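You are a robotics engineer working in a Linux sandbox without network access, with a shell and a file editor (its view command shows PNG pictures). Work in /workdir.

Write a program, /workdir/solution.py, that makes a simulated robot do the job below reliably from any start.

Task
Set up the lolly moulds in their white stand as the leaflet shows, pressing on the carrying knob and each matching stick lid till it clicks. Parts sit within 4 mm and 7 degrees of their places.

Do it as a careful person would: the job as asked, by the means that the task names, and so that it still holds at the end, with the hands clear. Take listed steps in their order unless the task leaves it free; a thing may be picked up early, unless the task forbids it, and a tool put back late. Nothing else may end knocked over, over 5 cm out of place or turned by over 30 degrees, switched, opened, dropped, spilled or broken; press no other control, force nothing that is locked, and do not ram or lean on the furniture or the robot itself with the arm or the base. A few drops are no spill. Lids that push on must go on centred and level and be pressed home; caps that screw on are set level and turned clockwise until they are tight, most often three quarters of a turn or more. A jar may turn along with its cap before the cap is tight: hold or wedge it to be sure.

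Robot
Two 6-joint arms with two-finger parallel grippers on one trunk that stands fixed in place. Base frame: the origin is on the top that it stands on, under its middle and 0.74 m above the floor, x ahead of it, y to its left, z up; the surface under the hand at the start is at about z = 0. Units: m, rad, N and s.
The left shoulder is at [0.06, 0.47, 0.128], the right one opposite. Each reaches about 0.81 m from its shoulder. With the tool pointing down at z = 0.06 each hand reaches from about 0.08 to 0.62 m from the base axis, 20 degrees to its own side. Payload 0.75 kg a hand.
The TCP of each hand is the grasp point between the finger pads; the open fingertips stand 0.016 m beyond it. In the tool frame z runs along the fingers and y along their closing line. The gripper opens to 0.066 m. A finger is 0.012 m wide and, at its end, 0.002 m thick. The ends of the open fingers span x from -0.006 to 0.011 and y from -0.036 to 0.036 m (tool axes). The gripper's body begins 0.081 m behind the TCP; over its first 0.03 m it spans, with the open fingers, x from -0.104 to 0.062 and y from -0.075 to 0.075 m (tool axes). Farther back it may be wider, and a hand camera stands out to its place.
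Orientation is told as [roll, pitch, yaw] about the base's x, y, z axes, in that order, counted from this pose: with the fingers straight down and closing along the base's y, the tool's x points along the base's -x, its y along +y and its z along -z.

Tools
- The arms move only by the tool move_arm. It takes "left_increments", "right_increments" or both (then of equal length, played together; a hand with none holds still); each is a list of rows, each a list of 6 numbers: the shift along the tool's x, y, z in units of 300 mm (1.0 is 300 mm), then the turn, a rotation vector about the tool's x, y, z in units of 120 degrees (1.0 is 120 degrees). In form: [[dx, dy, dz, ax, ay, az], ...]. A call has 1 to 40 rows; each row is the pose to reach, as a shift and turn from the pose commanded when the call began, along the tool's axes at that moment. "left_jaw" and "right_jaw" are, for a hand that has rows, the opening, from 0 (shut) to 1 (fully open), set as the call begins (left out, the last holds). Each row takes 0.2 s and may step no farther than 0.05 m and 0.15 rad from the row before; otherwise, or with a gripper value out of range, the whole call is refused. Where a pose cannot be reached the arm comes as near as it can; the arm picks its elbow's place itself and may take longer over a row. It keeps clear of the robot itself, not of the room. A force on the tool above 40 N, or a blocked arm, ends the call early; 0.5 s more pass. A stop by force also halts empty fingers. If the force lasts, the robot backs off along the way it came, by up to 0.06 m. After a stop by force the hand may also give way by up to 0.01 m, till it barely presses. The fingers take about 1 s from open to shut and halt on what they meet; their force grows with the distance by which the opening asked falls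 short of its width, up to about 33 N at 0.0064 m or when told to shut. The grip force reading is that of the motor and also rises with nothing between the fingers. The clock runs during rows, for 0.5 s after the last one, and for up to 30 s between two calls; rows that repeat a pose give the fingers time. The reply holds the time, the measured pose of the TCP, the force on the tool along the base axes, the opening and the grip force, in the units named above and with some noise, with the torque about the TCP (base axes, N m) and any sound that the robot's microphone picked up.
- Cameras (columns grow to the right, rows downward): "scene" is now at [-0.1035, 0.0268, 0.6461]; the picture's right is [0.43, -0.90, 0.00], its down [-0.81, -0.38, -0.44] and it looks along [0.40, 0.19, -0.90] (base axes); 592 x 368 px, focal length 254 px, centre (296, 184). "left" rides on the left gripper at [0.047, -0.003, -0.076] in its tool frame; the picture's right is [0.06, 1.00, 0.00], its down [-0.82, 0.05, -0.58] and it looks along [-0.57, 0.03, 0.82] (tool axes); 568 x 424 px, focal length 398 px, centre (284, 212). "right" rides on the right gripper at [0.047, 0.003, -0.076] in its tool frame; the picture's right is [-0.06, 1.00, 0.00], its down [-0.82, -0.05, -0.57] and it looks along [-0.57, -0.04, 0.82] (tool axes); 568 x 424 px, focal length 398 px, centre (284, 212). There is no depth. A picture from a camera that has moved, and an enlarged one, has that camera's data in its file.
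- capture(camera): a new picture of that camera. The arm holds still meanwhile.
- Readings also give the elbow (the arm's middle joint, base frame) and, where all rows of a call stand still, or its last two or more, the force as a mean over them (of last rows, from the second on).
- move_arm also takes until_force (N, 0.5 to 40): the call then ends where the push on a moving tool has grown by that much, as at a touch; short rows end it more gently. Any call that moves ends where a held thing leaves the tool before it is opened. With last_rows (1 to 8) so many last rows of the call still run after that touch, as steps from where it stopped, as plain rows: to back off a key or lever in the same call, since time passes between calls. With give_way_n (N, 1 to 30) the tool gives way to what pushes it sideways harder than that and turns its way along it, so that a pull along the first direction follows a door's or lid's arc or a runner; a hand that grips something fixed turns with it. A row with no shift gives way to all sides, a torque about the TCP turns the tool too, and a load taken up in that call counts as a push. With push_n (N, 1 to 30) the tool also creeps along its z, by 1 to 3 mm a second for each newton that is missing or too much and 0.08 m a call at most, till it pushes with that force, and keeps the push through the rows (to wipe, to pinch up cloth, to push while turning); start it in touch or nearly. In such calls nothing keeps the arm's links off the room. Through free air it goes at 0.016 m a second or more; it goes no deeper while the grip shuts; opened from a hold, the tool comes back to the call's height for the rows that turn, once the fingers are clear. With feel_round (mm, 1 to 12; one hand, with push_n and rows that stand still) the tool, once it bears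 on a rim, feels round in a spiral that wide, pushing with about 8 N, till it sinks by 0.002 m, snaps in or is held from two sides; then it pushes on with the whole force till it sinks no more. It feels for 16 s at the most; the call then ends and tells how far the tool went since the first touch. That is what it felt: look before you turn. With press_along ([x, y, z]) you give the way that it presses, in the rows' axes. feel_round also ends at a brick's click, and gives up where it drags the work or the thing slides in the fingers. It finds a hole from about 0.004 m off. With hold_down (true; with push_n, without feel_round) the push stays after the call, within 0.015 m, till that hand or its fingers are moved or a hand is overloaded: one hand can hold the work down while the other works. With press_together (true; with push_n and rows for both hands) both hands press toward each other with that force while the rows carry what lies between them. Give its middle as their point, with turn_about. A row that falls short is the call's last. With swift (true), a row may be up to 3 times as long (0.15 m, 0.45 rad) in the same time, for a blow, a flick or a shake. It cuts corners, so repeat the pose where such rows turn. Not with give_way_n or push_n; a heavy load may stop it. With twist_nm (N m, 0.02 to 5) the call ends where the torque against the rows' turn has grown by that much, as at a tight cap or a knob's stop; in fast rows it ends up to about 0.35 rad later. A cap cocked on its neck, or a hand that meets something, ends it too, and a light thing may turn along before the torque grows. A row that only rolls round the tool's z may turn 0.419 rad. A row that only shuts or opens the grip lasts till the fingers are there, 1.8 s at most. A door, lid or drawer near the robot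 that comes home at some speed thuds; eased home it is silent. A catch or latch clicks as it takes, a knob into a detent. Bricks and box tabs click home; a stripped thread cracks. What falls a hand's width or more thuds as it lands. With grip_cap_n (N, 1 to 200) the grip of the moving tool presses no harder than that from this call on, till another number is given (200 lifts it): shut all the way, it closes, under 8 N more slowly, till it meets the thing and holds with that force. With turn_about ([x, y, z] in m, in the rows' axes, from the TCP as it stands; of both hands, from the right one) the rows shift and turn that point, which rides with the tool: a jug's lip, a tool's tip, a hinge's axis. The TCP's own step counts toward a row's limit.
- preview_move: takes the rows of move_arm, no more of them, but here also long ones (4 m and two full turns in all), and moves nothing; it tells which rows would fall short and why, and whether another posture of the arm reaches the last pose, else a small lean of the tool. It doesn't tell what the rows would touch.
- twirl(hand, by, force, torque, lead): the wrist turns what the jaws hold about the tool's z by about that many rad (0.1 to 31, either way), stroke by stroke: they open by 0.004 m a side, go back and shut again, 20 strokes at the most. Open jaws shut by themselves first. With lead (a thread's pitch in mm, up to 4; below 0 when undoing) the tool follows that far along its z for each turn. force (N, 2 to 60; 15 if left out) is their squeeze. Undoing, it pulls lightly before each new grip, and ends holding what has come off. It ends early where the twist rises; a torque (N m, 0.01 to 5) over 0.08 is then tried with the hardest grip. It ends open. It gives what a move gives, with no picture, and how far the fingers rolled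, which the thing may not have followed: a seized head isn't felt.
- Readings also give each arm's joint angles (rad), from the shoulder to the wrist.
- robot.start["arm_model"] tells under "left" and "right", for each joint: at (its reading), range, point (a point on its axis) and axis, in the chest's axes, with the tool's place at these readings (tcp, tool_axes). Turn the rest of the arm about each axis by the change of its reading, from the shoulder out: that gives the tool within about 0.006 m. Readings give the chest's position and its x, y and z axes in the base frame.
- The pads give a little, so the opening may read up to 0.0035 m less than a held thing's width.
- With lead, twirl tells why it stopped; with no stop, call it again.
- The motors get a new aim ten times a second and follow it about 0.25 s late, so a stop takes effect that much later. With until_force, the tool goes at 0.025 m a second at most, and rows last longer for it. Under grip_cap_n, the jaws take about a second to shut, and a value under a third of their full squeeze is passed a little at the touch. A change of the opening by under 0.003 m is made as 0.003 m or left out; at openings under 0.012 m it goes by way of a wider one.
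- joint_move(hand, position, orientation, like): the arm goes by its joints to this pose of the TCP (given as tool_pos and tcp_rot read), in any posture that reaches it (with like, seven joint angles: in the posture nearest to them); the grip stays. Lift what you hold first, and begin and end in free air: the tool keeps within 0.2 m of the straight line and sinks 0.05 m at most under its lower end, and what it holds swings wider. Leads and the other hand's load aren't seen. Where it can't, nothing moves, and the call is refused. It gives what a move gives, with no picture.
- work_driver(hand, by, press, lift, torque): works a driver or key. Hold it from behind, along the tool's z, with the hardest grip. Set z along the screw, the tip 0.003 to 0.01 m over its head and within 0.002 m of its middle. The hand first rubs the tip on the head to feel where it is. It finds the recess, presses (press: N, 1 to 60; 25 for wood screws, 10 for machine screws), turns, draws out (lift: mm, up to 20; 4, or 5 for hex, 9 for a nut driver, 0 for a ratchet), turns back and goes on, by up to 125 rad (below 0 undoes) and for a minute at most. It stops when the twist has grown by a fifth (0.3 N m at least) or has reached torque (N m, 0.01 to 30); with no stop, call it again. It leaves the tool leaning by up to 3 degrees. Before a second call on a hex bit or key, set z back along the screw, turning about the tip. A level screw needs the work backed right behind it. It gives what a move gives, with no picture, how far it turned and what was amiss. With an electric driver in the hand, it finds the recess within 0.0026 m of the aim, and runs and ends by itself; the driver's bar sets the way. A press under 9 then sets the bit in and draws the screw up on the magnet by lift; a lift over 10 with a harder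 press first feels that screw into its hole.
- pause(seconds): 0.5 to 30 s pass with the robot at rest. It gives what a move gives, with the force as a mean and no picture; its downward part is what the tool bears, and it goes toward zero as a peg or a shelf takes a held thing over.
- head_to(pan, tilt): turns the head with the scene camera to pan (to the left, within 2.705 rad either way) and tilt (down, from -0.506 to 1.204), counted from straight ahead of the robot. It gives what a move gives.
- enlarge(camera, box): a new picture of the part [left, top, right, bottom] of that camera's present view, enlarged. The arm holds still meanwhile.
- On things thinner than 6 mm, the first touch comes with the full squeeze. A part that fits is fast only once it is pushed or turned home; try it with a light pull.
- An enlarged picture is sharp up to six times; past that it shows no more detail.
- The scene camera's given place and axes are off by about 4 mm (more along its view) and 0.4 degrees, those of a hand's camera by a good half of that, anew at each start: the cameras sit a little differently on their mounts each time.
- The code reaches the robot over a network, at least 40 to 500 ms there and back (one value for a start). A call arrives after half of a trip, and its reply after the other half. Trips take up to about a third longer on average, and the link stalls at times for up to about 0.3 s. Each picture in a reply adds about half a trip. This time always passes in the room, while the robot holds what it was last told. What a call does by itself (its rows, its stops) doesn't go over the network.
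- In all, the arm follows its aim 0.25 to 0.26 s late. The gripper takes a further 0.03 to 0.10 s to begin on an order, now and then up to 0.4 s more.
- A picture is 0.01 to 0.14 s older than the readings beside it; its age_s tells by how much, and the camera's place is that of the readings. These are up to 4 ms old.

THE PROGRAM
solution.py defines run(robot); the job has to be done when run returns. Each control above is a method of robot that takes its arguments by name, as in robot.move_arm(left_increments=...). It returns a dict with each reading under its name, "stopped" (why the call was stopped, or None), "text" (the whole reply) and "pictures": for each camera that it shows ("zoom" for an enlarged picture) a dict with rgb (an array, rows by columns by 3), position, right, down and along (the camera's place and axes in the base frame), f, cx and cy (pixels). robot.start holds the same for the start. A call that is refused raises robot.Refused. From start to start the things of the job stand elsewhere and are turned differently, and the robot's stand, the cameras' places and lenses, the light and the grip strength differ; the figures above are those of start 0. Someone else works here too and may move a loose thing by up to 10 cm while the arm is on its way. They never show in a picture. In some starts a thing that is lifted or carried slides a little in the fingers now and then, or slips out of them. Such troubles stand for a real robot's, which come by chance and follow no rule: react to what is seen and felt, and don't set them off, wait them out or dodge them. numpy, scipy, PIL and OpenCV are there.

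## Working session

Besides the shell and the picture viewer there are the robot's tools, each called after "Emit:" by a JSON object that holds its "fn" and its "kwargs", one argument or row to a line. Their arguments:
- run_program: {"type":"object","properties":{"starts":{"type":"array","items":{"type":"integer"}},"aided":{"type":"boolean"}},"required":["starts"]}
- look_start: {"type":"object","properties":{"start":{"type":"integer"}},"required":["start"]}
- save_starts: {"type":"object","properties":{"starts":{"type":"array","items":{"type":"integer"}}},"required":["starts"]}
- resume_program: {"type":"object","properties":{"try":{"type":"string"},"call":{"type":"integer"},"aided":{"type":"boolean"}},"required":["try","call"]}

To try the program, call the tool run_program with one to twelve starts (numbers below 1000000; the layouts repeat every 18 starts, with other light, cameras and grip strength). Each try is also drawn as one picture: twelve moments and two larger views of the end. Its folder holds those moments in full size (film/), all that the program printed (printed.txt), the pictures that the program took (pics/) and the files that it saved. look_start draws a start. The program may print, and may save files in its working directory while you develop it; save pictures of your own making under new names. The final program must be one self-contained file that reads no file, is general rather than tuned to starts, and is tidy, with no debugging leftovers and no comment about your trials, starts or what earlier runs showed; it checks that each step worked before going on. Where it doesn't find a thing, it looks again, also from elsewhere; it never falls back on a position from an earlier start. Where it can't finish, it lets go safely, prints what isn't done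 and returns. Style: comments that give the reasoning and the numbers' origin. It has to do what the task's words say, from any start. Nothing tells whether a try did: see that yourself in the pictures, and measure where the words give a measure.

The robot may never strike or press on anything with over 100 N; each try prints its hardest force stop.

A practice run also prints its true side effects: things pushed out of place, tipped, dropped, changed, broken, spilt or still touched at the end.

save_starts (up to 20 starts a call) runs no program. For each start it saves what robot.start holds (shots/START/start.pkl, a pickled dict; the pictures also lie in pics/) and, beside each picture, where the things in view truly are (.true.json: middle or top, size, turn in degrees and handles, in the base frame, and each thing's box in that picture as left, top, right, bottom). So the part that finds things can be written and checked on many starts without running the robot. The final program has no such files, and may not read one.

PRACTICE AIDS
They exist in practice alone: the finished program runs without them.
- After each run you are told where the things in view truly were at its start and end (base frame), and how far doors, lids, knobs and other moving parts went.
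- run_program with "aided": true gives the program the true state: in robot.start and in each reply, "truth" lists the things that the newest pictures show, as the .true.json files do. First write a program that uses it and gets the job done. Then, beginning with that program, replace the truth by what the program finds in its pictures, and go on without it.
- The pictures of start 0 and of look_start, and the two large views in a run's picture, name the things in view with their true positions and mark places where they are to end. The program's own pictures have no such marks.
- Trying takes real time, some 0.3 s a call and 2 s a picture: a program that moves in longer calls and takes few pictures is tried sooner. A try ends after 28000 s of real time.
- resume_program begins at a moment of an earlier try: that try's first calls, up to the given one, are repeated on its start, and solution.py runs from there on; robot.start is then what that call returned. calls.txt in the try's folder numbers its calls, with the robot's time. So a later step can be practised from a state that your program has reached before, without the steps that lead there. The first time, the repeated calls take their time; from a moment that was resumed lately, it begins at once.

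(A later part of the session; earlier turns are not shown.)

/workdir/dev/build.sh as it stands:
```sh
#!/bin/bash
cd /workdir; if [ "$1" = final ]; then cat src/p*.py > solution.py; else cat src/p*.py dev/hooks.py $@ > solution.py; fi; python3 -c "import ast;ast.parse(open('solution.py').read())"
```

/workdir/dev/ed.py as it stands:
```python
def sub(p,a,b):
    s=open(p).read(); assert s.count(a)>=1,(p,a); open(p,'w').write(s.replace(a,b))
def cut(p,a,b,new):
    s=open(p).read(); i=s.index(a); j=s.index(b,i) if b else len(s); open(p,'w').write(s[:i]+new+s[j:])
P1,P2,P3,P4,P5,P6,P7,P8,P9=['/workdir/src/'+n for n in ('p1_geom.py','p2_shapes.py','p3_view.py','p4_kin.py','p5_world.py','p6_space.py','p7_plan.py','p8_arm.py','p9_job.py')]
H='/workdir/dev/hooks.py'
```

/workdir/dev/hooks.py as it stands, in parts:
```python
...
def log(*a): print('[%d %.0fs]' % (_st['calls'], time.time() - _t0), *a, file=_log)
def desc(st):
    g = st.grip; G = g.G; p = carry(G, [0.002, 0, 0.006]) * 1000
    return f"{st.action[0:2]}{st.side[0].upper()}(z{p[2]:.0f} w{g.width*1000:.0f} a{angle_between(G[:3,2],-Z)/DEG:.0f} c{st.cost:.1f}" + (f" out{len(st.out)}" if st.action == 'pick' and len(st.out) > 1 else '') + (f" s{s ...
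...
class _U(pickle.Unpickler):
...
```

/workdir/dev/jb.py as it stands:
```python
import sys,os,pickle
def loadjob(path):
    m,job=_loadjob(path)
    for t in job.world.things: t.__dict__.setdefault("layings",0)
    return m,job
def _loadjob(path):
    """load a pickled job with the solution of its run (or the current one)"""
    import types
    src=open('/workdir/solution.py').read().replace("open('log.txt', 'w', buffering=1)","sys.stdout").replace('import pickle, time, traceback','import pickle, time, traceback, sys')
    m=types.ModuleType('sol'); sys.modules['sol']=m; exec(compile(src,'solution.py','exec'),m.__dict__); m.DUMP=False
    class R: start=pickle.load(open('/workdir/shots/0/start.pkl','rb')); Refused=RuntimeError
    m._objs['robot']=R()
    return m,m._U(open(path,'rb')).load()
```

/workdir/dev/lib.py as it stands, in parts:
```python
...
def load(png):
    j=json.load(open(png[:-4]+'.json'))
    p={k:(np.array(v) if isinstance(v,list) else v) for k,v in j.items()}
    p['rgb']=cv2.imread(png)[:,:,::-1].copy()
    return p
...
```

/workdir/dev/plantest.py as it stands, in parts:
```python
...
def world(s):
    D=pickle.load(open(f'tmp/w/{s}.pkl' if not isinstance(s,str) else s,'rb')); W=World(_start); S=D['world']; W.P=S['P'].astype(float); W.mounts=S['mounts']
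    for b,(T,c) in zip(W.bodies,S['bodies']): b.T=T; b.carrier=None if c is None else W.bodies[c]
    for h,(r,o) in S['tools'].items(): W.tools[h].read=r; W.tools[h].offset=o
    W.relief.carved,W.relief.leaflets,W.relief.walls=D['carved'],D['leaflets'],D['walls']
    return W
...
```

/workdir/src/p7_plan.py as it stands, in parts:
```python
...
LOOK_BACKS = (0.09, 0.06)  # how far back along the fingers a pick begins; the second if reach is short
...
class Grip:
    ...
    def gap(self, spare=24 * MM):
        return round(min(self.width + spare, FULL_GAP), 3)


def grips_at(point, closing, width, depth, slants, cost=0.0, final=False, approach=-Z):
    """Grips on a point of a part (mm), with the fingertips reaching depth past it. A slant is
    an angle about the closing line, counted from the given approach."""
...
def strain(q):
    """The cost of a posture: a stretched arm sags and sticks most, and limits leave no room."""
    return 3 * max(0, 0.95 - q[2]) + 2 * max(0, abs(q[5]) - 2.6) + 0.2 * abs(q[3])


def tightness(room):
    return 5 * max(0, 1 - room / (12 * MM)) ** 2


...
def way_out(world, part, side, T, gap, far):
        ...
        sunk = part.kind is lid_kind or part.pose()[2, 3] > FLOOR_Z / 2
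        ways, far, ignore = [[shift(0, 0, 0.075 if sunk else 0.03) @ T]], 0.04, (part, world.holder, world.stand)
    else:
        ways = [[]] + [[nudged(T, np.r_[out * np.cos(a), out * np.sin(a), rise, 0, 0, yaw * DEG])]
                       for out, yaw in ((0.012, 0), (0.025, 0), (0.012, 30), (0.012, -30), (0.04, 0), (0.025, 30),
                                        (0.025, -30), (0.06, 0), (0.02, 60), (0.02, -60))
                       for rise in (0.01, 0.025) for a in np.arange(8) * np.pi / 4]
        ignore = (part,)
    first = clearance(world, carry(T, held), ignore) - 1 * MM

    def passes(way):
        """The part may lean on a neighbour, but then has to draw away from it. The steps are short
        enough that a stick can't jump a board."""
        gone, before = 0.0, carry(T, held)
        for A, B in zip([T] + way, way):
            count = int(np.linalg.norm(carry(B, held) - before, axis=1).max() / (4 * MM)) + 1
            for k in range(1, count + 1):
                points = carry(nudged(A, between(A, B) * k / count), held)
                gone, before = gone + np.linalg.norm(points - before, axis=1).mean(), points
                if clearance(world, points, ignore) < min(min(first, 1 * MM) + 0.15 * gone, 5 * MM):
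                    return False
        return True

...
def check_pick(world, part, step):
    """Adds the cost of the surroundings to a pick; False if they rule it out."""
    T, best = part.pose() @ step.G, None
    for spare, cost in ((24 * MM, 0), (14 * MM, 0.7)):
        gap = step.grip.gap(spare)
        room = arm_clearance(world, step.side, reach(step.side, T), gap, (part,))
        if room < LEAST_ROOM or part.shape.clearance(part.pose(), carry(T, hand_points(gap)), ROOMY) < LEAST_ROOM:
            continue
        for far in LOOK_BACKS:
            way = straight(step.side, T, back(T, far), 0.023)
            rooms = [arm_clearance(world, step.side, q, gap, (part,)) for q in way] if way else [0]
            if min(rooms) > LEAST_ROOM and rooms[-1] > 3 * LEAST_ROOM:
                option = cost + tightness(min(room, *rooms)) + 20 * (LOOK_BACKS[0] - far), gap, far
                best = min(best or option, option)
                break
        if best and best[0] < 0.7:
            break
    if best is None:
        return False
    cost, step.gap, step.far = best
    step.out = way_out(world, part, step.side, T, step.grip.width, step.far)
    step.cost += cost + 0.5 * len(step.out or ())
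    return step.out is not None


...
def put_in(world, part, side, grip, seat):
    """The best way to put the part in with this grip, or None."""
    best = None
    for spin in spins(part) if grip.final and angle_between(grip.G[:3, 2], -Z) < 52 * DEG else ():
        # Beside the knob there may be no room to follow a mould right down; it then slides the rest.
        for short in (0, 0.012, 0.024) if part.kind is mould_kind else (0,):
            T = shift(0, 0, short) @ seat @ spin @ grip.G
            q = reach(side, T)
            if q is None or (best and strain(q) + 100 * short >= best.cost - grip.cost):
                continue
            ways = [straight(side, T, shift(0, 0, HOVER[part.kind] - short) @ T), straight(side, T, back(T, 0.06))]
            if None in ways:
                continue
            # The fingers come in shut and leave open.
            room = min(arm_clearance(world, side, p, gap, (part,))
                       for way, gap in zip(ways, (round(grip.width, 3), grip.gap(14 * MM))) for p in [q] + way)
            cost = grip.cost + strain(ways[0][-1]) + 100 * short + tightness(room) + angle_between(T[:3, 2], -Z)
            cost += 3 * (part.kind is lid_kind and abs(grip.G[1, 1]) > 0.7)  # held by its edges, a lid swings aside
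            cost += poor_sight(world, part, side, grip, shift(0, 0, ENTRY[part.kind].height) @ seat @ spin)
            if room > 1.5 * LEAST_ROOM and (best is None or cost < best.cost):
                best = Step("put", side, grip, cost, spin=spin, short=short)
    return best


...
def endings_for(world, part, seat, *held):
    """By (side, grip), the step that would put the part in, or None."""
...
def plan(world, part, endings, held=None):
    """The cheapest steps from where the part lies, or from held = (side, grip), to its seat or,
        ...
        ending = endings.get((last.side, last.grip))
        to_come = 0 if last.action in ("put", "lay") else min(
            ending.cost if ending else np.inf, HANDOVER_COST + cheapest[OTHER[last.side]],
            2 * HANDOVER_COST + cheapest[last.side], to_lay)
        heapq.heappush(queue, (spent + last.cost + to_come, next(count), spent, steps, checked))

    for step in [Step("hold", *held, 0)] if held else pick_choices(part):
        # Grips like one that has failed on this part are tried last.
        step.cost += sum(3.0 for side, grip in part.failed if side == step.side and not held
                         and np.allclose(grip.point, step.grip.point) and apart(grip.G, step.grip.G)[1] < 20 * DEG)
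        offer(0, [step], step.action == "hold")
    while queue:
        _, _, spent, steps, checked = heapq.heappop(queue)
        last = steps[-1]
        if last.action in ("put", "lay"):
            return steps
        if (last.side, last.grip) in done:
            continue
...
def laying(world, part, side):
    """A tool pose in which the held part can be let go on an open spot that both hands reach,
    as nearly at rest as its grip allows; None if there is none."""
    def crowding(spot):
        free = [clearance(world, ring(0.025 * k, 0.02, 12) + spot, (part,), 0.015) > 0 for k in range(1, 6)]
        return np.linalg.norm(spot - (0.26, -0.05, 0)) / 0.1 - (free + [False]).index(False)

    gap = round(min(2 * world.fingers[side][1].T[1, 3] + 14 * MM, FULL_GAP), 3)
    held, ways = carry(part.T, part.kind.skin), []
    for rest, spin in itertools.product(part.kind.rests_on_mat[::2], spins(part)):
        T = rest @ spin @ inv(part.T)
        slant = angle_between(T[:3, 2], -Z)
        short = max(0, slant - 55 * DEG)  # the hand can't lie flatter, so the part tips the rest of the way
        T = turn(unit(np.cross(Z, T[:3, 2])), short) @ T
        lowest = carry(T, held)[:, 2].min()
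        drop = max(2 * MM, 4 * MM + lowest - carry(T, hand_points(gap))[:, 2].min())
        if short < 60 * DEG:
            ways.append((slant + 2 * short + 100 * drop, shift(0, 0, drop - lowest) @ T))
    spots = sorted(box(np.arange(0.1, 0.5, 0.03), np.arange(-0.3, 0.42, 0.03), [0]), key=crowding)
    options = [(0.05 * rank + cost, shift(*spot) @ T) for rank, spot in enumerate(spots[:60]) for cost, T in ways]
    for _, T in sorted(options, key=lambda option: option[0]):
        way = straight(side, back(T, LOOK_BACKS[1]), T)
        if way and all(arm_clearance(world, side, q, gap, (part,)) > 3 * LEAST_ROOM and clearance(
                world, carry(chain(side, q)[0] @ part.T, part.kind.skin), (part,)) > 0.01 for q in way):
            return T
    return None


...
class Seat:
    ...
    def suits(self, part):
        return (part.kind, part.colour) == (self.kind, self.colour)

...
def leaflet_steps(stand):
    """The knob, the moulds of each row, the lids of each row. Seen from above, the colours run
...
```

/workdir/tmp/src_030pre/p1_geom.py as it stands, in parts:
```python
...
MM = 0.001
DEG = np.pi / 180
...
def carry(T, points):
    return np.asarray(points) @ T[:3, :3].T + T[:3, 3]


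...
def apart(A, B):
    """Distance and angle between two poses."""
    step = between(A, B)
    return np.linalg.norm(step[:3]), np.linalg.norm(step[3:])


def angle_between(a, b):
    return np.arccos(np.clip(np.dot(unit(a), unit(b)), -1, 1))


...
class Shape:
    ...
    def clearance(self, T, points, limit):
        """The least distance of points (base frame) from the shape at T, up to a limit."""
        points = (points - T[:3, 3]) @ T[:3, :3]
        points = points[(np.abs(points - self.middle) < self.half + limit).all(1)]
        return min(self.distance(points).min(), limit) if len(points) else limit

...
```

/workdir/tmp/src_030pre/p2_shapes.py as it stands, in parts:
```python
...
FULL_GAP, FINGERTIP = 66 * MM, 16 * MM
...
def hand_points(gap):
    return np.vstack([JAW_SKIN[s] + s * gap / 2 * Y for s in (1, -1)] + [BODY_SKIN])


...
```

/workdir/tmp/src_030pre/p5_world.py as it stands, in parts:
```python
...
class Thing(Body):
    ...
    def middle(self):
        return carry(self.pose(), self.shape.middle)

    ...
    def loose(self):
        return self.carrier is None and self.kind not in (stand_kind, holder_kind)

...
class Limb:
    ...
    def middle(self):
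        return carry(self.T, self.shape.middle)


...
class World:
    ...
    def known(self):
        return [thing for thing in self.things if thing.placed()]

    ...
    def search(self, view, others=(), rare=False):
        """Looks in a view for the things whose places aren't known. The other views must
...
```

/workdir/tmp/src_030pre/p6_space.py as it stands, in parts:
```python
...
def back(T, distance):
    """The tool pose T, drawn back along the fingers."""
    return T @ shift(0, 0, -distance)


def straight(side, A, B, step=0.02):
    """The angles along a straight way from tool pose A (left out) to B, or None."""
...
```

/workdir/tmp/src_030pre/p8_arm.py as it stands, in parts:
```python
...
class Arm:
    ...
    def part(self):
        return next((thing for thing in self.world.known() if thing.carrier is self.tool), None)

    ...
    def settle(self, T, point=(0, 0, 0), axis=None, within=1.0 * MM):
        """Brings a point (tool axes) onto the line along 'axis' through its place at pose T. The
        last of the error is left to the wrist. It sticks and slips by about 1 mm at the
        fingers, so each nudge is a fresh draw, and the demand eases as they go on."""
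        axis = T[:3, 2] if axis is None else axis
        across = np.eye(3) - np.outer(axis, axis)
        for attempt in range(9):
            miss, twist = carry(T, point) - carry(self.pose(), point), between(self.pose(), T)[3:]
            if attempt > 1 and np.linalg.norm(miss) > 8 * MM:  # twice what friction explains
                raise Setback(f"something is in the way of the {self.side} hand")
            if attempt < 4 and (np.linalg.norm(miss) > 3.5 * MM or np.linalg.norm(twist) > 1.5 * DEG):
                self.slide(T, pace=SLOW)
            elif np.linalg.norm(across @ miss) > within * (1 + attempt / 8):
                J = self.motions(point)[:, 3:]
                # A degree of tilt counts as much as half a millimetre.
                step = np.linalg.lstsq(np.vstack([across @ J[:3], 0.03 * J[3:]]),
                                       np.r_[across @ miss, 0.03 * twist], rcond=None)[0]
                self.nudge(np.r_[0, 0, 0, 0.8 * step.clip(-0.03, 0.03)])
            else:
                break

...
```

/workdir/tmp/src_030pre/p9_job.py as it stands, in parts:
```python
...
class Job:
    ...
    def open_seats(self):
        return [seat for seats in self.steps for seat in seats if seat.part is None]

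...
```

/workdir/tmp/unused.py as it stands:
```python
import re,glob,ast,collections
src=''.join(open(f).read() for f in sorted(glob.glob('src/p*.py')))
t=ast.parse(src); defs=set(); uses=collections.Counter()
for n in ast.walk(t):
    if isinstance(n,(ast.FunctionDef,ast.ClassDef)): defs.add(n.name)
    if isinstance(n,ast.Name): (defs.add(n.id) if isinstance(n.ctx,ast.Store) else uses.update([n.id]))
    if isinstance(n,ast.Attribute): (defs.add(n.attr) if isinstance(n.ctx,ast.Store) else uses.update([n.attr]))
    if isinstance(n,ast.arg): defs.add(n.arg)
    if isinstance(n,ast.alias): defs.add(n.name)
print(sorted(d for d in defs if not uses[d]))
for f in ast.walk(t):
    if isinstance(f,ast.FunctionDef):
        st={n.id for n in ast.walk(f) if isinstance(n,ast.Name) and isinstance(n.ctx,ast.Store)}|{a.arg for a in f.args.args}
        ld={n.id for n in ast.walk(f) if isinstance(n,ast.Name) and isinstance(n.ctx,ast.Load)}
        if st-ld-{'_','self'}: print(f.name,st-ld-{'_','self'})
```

```bash
cd /workdir; export OMP_NUM_THREADS=1; cat > tmp/t16.py <<'E'
import sys,time,glob,re,multiprocessing as mp; sys.path[:0]=['dev']
import jb, numpy as np
import io,contextlib
def cases(runs):
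    out=[]
    for run in runs:
        for l in open(run+'/log.txt'):
            g=re.match(r'\[(\d+) \d+s\] (\w+) (\w+) (pi[LR]\(.*\)) \[\s*(.*)\]',l)
            if g: out.append((run,int(g[1]),g[2],g[3],g[4],[float(x) for x in g[5].split()]))
    return out
M=None
def one(c):
    global M
    run,n,col,kind,d,pos=c
    js=sorted(glob.glob(run+'/j*.pkl')); j=[f for f in js if int(f[-8:-4])<=n][-1]
    if M is None: M,_=jb.loadjob(j)
    m=M; job=m._U(open(j,'rb')).load(); w=job.world
    for t in w.things: t.__dict__.setdefault('layings',0)
    parts=[t for t in w.known() if t.loose() and t.colour==col and t.kind.name==kind and np.linalg.norm(t.middle()*1000-pos)<8]
    if not parts: return c,'-',0
    steps=job.steps or m.leaflet_steps(w.stand); job.steps=steps
    seats=[s for s in job.open_seats() if s.suits(parts[0])]
    if not seats: return c,'-',0
    E=m.endings_for(w,parts[0],seats[0]); t=time.time(); p=m.plan(w,parts[0],E)
    return c,p and ' '.join(m.desc(s) for s in p),time.time()-t
if __name__=='__main__':
    C=cases(sorted(sum((glob.glob('runs/'+a+'*') for a in sys.argv[1:]),[])))
    same=0
    for c,p,t in mp.Pool(2).imap(one,C):
        key=lambda s: re.sub(r' c[\d.]+','',s.split(')')[0])
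        if p and (p=='-' or key(p)==key(c[4])) and t<8: same+=1
        else: print(c[0][5:],c[1],c[2],c[3],c[4],'=>',p,'%.1fs'%t,flush=True)
    print(same,len(C))
E
time python3 tmp/t16.py 029_
```

```text
029_start55 509 teal lid piR(z-27 w11 a105 c0.9) => piR(z-27 w11 a90 c1.4 out2) taL(z17 w11 a0 c3.5) puL(z17 w11 a0 c1.2) 1.4s
029_start55 660 yellow lid piR(z-42 w11 a120 c2.1) => piR(z-27 w11 a120 c2.8) taL(z17 w11 a15 c4.0) puL(z17 w11 a15 c2.3) 1.4s
029_start55 671 yellow lid piR(z-2 w10 a90 c4.9) => piR(z-27 w11 a120 c3.4) taL(z17 w11 a15 c4.0) puL(z17 w11 a15 c2.3) 1.7s
029_start56 25 white knob piL(z56 w18 a75 c3.5) => piL(z56 w18 a75 c3.5) taR(z92 w28 a45 c4.4) puR(z92 w28 a45 c2.5) 11.6s
029_start56 601 teal lid piR(z-42 w11 a105 c1.6) => piR(z-42 w11 a105 c2.1 out2) taL(z17 w11 a0 c3.6) puL(z17 w11 a0 c0.9) 1.3s
029_start57 192 teal mould piL(z75 w24 a0 c1.3 out2) => None 1.0s
029_start59 25 white knob piR(z38 w18 a90 c2.7) => piR(z36 w18 a105 c2.6) taL(z92 w28 a0 c3.6) puL(z92 w28 a0 c0.0) 4.5s
029_start59 493 pink lid piR(z-27 w11 a90 c0.8) => piR(z-27 w11 a90 c1.3 out2) taL(z17 w11 a0 c3.4) puL(z17 w11 a0 c0.9) 0.8s
029_start60 624 pink lid piR(z2 w54 a90 c2.7 out2) => piR(z2 w54 a90 c2.7 out2) taL(z17 w11 a15 c3.7) puL(z17 w11 a15 c2.7) 9.0s
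029_start61 577 teal lid piL(z-2 w10 a90 c4.7 out2) => None 3.7s
029_start63 25 white knob piR(z38 w18 a90 c0.6) => piR(z38 w18 a90 c1.1 out2) taL(z92 w28 a15 c3.7) puL(z92 w28 a15 c1.2) 3.0s
029_start63 186 pink mould piR(z75 w24 a0 c1.3 out2) => None 0.9s
029_start65 25 white knob piR(z54 w18 a90 c3.3) => piR(z54 w18 a90 c3.8 out2) taL(z92 w28 a0 c3.5) puL(z92 w28 a0 c0.0) 4.7s
029_start66 25 white knob piR(z40 w18 a75 c3.6 out2) => piR(z40 w18 a75 c3.6 out2) taL(z92 w28 a15 c3.6) puL(z92 w28 a15 c0.6) 8.9s
029_start68 318 pink mould piL(z75 w24 a0 c1.3 out2) => None 3.1s
029_start68 615 yellow lid piL(z2 w54 a90 c2.2) => piL(z2 w54 a90 c2.7 out2) taR(z17 w11 a15 c3.7) puR(z17 w11 a15 c3.1) 3.5s
029_start68 869 teal lid piR(z-27 w11 a120 c1.8) => piR(z-42 w11 a105 c2.1 out2) taL(z17 w11 a0 c3.6) puL(z17 w11 a0 c0.9) 3.3s
029_start70 197 pink mould piL(z75 w24 a0 c1.3 out2) => piL(z75 w48 a0 c1.4 out2) puL(z75 w48 a0 c1.5) 0.3s
147 165
real	5m57.725s
user	9m51.839s
sys	0m0.722s
```

```bash
cd /workdir; export OMP_NUM_THREADS=1; python3 - <<'E'
import sys; sys.path[:0]=['dev']
from ed import *
sub(P7,'''    first = clearance(world, carry(T, held), ignore) - 1 * MM
''','''    first = min(clearance(world, carry(T, held), ignore) - 1 * MM, 1 * MM)
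''')
sub(P7,'''        """The part may lean on a neighbour, but then has to draw away from it. The steps are short
        enough that a stick can't jump a board."""''','''        """A lying part may lean on a neighbour, but then has to draw away from it. The steps
        are short enough that a stick can't jump a board."""''')
sub(P7,"< min(min(first, 1 * MM) + 0.15 * gone, 5 * MM):","< min(first + (0 if stands else 0.15) * gone, 5 * MM):")
# start 55
sub(P7,'''        for far in LOOK_BACKS:
            way = straight(step.side, T, back(T, far), 0.023)''','''        # Carving shaves the corners off what it doesn't know, so that deserves a wider berth.
        cost += tightness(world.relief.clearance(carry(T, hand_points(gap))) - 6 * MM)
        for far in LOOK_BACKS:
            way = straight(step.side, T, back(T, far), 0.023)''')
sub(P7,'''        step.cost += sum(3.0 for side, grip in part.failed if side == step.side and not held
                         and np.allclose(grip.point, step.grip.point) and apart(grip.G, step.grip.G)[1] < 20 * DEG)''',
'''        step.cost += sum(3.0 for side, grip in part.failed if side == step.side and not held and grip.like(step.grip))''')
sub(P7,'''        return round(min(self.width + spare, FULL_GAP), 3)
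''','''        return round(min(self.width + spare, FULL_GAP), 3)

    def like(self, other):
        return np.allclose(self.point, other.point) and angle_between(self.G[:3, 2], other.G[:3, 2]) < 20 * DEG
''')
sub(P8,'''            if attempt > 1 and np.linalg.norm(miss) > 8 * MM:  # twice what friction explains
''','''            # Both limits are twice what friction explains.
            if np.linalg.norm(self.force) > 20 or attempt > 1 and np.linalg.norm(miss) > 8 * MM:
''')
E
grep -h " mv " runs/029_*/log.txt | python3 -c "
import sys,re,numpy as np
F=np.array([np.linalg.norm([float(x) for x in re.search(r'F \[(.*)\]',l)[1].split()]) for l in sys.stdin]); print(len(F),np.percentile(F,[50,90,99,99.5]),(F>15).sum(),(F>20).sum())"; for r in runs/029_*; do grep -H " mv " $r/log.txt | python3 -c "
import sys,re,numpy as np
for l in sys.stdin:
    if np.linalg.norm([float(x) for x in re.search(r'F \[(.*)\]',l)[1].split()])>15: print(l.strip())"; done | head -50; grep -n "settle(" src/p9_job.py
```

```text
3022 [ 5.0169711  11.51125536 15.30506307 16.01028216] 40 2
runs/029_start55/log.txt:[205 676s]      mv l len 115 err [-0.1  0.5 -0.9] 0.2deg F [-5.7 13.7 -5.8]
runs/029_start55/log.txt:[251 768s]      mv r len 65 err [ 0.5  0.7 -2.5] 0.4deg F [ 1.4 17.  -0.1]
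runs/029_start55/log.txt:[301 938s]      mv l len 1 err [ 0.6  0.2 -2.3] 0.3deg F [  3.1 -15.3   1.9]
runs/029_start55/log.txt:[654 1826s]      mv r len 31 err [5.2 0.7 8.8] 1.8deg F [-12.6  -5.9  34.4]
runs/029_start55/log.txt:[665 1849s]      mv r len 34 err [5.2 1.4 7.4] 1.7deg F [-9.1 -4.9 27.9]
runs/029_start55/log.txt:[698 1912s]      mv r len 4 err [3.6 1.  2.1] 0.8deg F [ 6.2  2.1 14.9]
runs/029_start55/log.txt:[699 1913s]      mv r len 4 err [3.2 0.9 2.1] 1.1deg F [ 7.3  2.8 16.5]
runs/029_start55/log.txt:[700 1914s]      mv r len 4 err [2.1 0.2 2. ] 0.8deg F [ 4.5  0.7 18.7]
runs/029_start56/log.txt:[52 305s]      mv r len 221 err [-0.8  0.4 -2. ] 0.5deg F [  0.8 -15.1  -5.8]
runs/029_start56/log.txt:[57 315s]      mv r len 21 err [ 2.5  0.1 -0. ] 0.2deg F [ 1.  15.7  0.7]
runs/029_start56/log.txt:[76 339s]      mv r len 14 err [-0.2  0.4  3.9] 0.3deg F [  0.2 -15.   -0.3]
runs/029_start56/log.txt:[211 638s]      mv l len 12 err [ 0.8 -1.6 10.1] 1.0deg F [-1.6  7.  13.5]
runs/029_start57/log.txt:[529 1468s]      mv r len 23 err [ 0.1 -1.3 -3.1] 0.9deg F [ 7.2 13.3  2.4]
runs/029_start60/log.txt:[161 576s]      mv l len 4 err [ 2.2  0.7 -4.4] 0.3deg F [  7.8 -13.5   1.5]
runs/029_start60/log.txt:[442 1250s]      mv r len 23 err [-3.  -0.9 -1.5] 0.4deg F [ 8.3 13.4  2.5]
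runs/029_start60/log.txt:[443 1252s]      mv r len 17 err [-0.9 -0.2 -0. ] 0.4deg F [ 7.4 13.5  2.4]
runs/029_start60/log.txt:[524 1480s]      mv l len 23 err [-0.2  0.8 -4.5] 0.9deg F [  6.  -13.4   3.4]
runs/029_start60/log.txt:[654 1740s]      mv l len 25 err [ 2.4  0.2 -3.8] 0.4deg F [ 11.  -11.5   1.8]
runs/029_start60/log.txt:[655 1741s]      mv l len 14 err [-1.  -2.3 -0.2] 0.1deg F [ 11.4 -10.2   1.1]
runs/029_start60/log.txt:[687 1794s]      mv l len 4 err [ 2.2  0.1 -0.6] 0.2deg F [ 12.  -10.9   1.5]
runs/029_start61/log.txt:[383 1039s]      mv r len 90 err [-0.2 -0.8  0.6] 0.2deg F [-10.3 -10.7  -3.5]
runs/029_start63/log.txt:[147 497s]      mv r len 30 err [-0.5 -0.   0.6] 0.4deg F [ -7.3 -13.9  -0.2]
runs/029_start63/log.txt:[149 500s]      mv r len 65 err [ 0.4 -0.5 -2.7] 0.6deg F [ 9.  14.6  1.2]
runs/029_start63/log.txt:[240 731s]      mv l len 385 err [ 0.   1.9 -0.8] 0.2deg F [-9.4 10.5 -5.7]
runs/029_start63/log.txt:[684 1805s]      mv l len 25 err [-1.3  0.5 -3.8] 0.7deg F [  9.4 -12.6   2.8]
runs/029_start63/log.txt:[685 1807s]      mv l len 14 err [-0.6 -0.  -1.3] 0.2deg F [  9.4 -12.8   2.4]
runs/029_start65/log.txt:[596 1619s]      mv r len 32 err [ 0.  -0.5  0. ] 0.1deg F [ -7.4 -13.4  -0.9]
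runs/029_start66/log.txt:[102 452s]      mv r len 68 err [-1.2 -0.6 -2.4] 0.2deg F [ 5.4 16.6  1.9]
runs/029_start66/log.txt:[180 729s]      mv l len 68 err [-0.7 -0.9  0.1] 0.3deg F [-6.3 13.2 -3.8]
runs/029_start66/log.txt:[535 1727s]      mv r len 23 err [ 1.4 -0.5  1.8] 0.1deg F [ 7.4 12.9  3.2]
runs/029_start68/log.txt:[422 1222s]      mv l len 498 err [-0.3 -1.4 -1.6] 0.7deg F [-15.2  -5.4  -1.1]
runs/029_start68/log.txt:[424 1224s]      mv l len 25 err [ 1.  -2.1 -2.6] 0.4deg F [16.6  3.9  0.1]
runs/029_start68/log.txt:[426 1228s]      mv l len 29 err [-0.4  1.2 -0.3] 0.5deg F [15.1  3.7 -1.5]
runs/029_start68/log.txt:[473 1404s]      mv l len 11 err [-1.6 -1.   8.4] 1.1deg F [ 0.3  4.9 14.5]
runs/029_start68/log.txt:[642 1787s]      mv r len 118 err [-0.6 -0.2 -4.2] 0.6deg F [ -3.  -13.8  -7.4]
runs/029_start68/log.txt:[647 1795s]      mv r len 25 err [-0.5 -0.8 -2.4] 0.3deg F [ 3.9 16.2  3. ]
runs/029_start68/log.txt:[648 1797s]      mv r len 16 err [-1.8  0.4 -1. ] 0.3deg F [ 4.1 15.6  1.6]
runs/029_start70/log.txt:[410 1199s]      mv l len 237 err [-1.1 -1.1 -0.5] 0.5deg F [-9.6  8.9 -7.4]
runs/029_start70/log.txt:[666 1874s]      mv r len 29 err [-1.2 -1.  -2.6] 0.2deg F [ -2.2 -15.1   1. ]
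runs/029_start70/log.txt:[669 1880s]      mv r len 90 err [ 2.2 -0.4 -2.3] 0.6deg F [ 1.7 15.3 -1.4]
71:        arm.settle(self.poised(inset), self.tip(), unit(arm.motions(self.tip())[:3, 1]), within=0.7 * MM)
241:        arm.settle(back(part.pose() @ G, 0.031), within=1.2 * MM)
243:        arm.settle(part.pose() @ G, within=1.5 * MM)
353:    def unsettle(self, part, seat):
373:            self.unsettle(part, seat)
381:            self.unsettle(part, seat)
399:        arm.settle(above(HOVER[part.kind]), part.T[:3, 3], Z, within=2.5 * MM)
403:                self.unsettle(part, seat)
414:        self.unsettle(part, seat)
```

```bash
cd /workdir; export OMP_NUM_THREADS=1; python3 - <<'E'
import sys; sys.path[:0]=['dev']
from ed import *
sub(P8,'''            # Both limits are twice what friction explains.
            if np.linalg.norm(self.force) > 20 or attempt > 1''','''            # Both limits are twice what friction explains.
            if self.force[2] > 16 or attempt > 1''')
sub(P7,'''            cost = grip.cost + strain(ways[0][-1]) + 100 * short + tightness(room) + angle_between(T[:3, 2], -Z)
''','''            slant = angle_between(T[:3, 2], -Z)
            cost = grip.cost + strain(ways[0][-1]) + 100 * short + tightness(room) + slant
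            cost += 8 * (part.kind is mould_kind) * max(0, slant - 30 * DEG)  # a touch swings it between the pads
''')
E
dev/build.sh; awk 'length>120 {print FILENAME": "FNR}' src/p*.py; python3 tmp/unused.py; python3 tmp/t16.py 029_start55 029_start57 029_start63 029_start68 029_start61
```

```text
['_', '__str__', 'numpy', 'run']
029_start55 440 yellow lid piR(z-2 w10 a90 c1.5) => piR(z-2 w10 a90 c1.5) taL(z-2 w10 a90 c4.3) taR(z17 w11 a0 c3.5) puR(z17 w11 a0 c1.4) 9.1s
029_start55 509 teal lid piR(z-27 w11 a105 c0.9) => piR(z-27 w11 a90 c1.4 out2) taL(z17 w11 a0 c3.5) puL(z17 w11 a0 c1.2) 1.3s
029_start55 584 teal lid piL(z-27 w11 a105 c5.2) => piR(z-2 w10 a90 c1.6) taL(z-2 w10 a90 c4.3) taR(z17 w11 a0 c3.5) puR(z17 w11 a0 c0.9) 5.7s
029_start55 648 yellow lid piR(z-42 w11 a120 c2.1) => piR(z-2 w10 a90 c4.3) taL(z17 w11 a15 c3.9) puL(z17 w11 a15 c2.3) 1.5s
029_start55 660 yellow lid piR(z-42 w11 a120 c2.1) => piR(z-27 w11 a120 c3.3) taL(z17 w11 a15 c4.0) puL(z17 w11 a15 c2.3) 1.5s
029_start57 388 pink mould piL(z76 w48 a45 c3.3 out2) => piL(z75 w24 a30 c2.2 out2) puL(z75 w24 a30 c6.1 s12) 0.5s
029_start61 577 teal lid piL(z-2 w10 a90 c4.7 out2) => None 4.7s
029_start63 25 white knob piR(z38 w18 a90 c0.6) => piR(z38 w18 a90 c1.6 out2) taL(z92 w28 a15 c3.7) puL(z92 w28 a15 c1.2) 4.4s
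029_start63 578 pink lid piR(z-2 w10 a90 c1.6) => piR(z-2 w10 a90 c1.6) taL(z-2 w10 a90 c4.3) taR(z17 w11 a0 c3.4) puR(z17 w11 a0 c0.9) 11.1s
029_start68 615 yellow lid piL(z2 w54 a90 c2.2) => piL(z2 w54 a90 c2.7 out2) taR(z17 w11 a15 c3.7) puR(z17 w11 a15 c3.1) 6.3s
029_start68 869 teal lid piR(z-27 w11 a120 c1.8) => piR(z-42 w11 a105 c2.1 out2) taL(z17 w11 a0 c3.6) puL(z17 w11 a0 c0.9) 3.2s
59 70
```

```bash
cd /workdir; cp -r src tmp/src_030; dev/build.sh; df -h . | tail -1
```

```text
/dev/vda        252G   22G   60G  27% /
```

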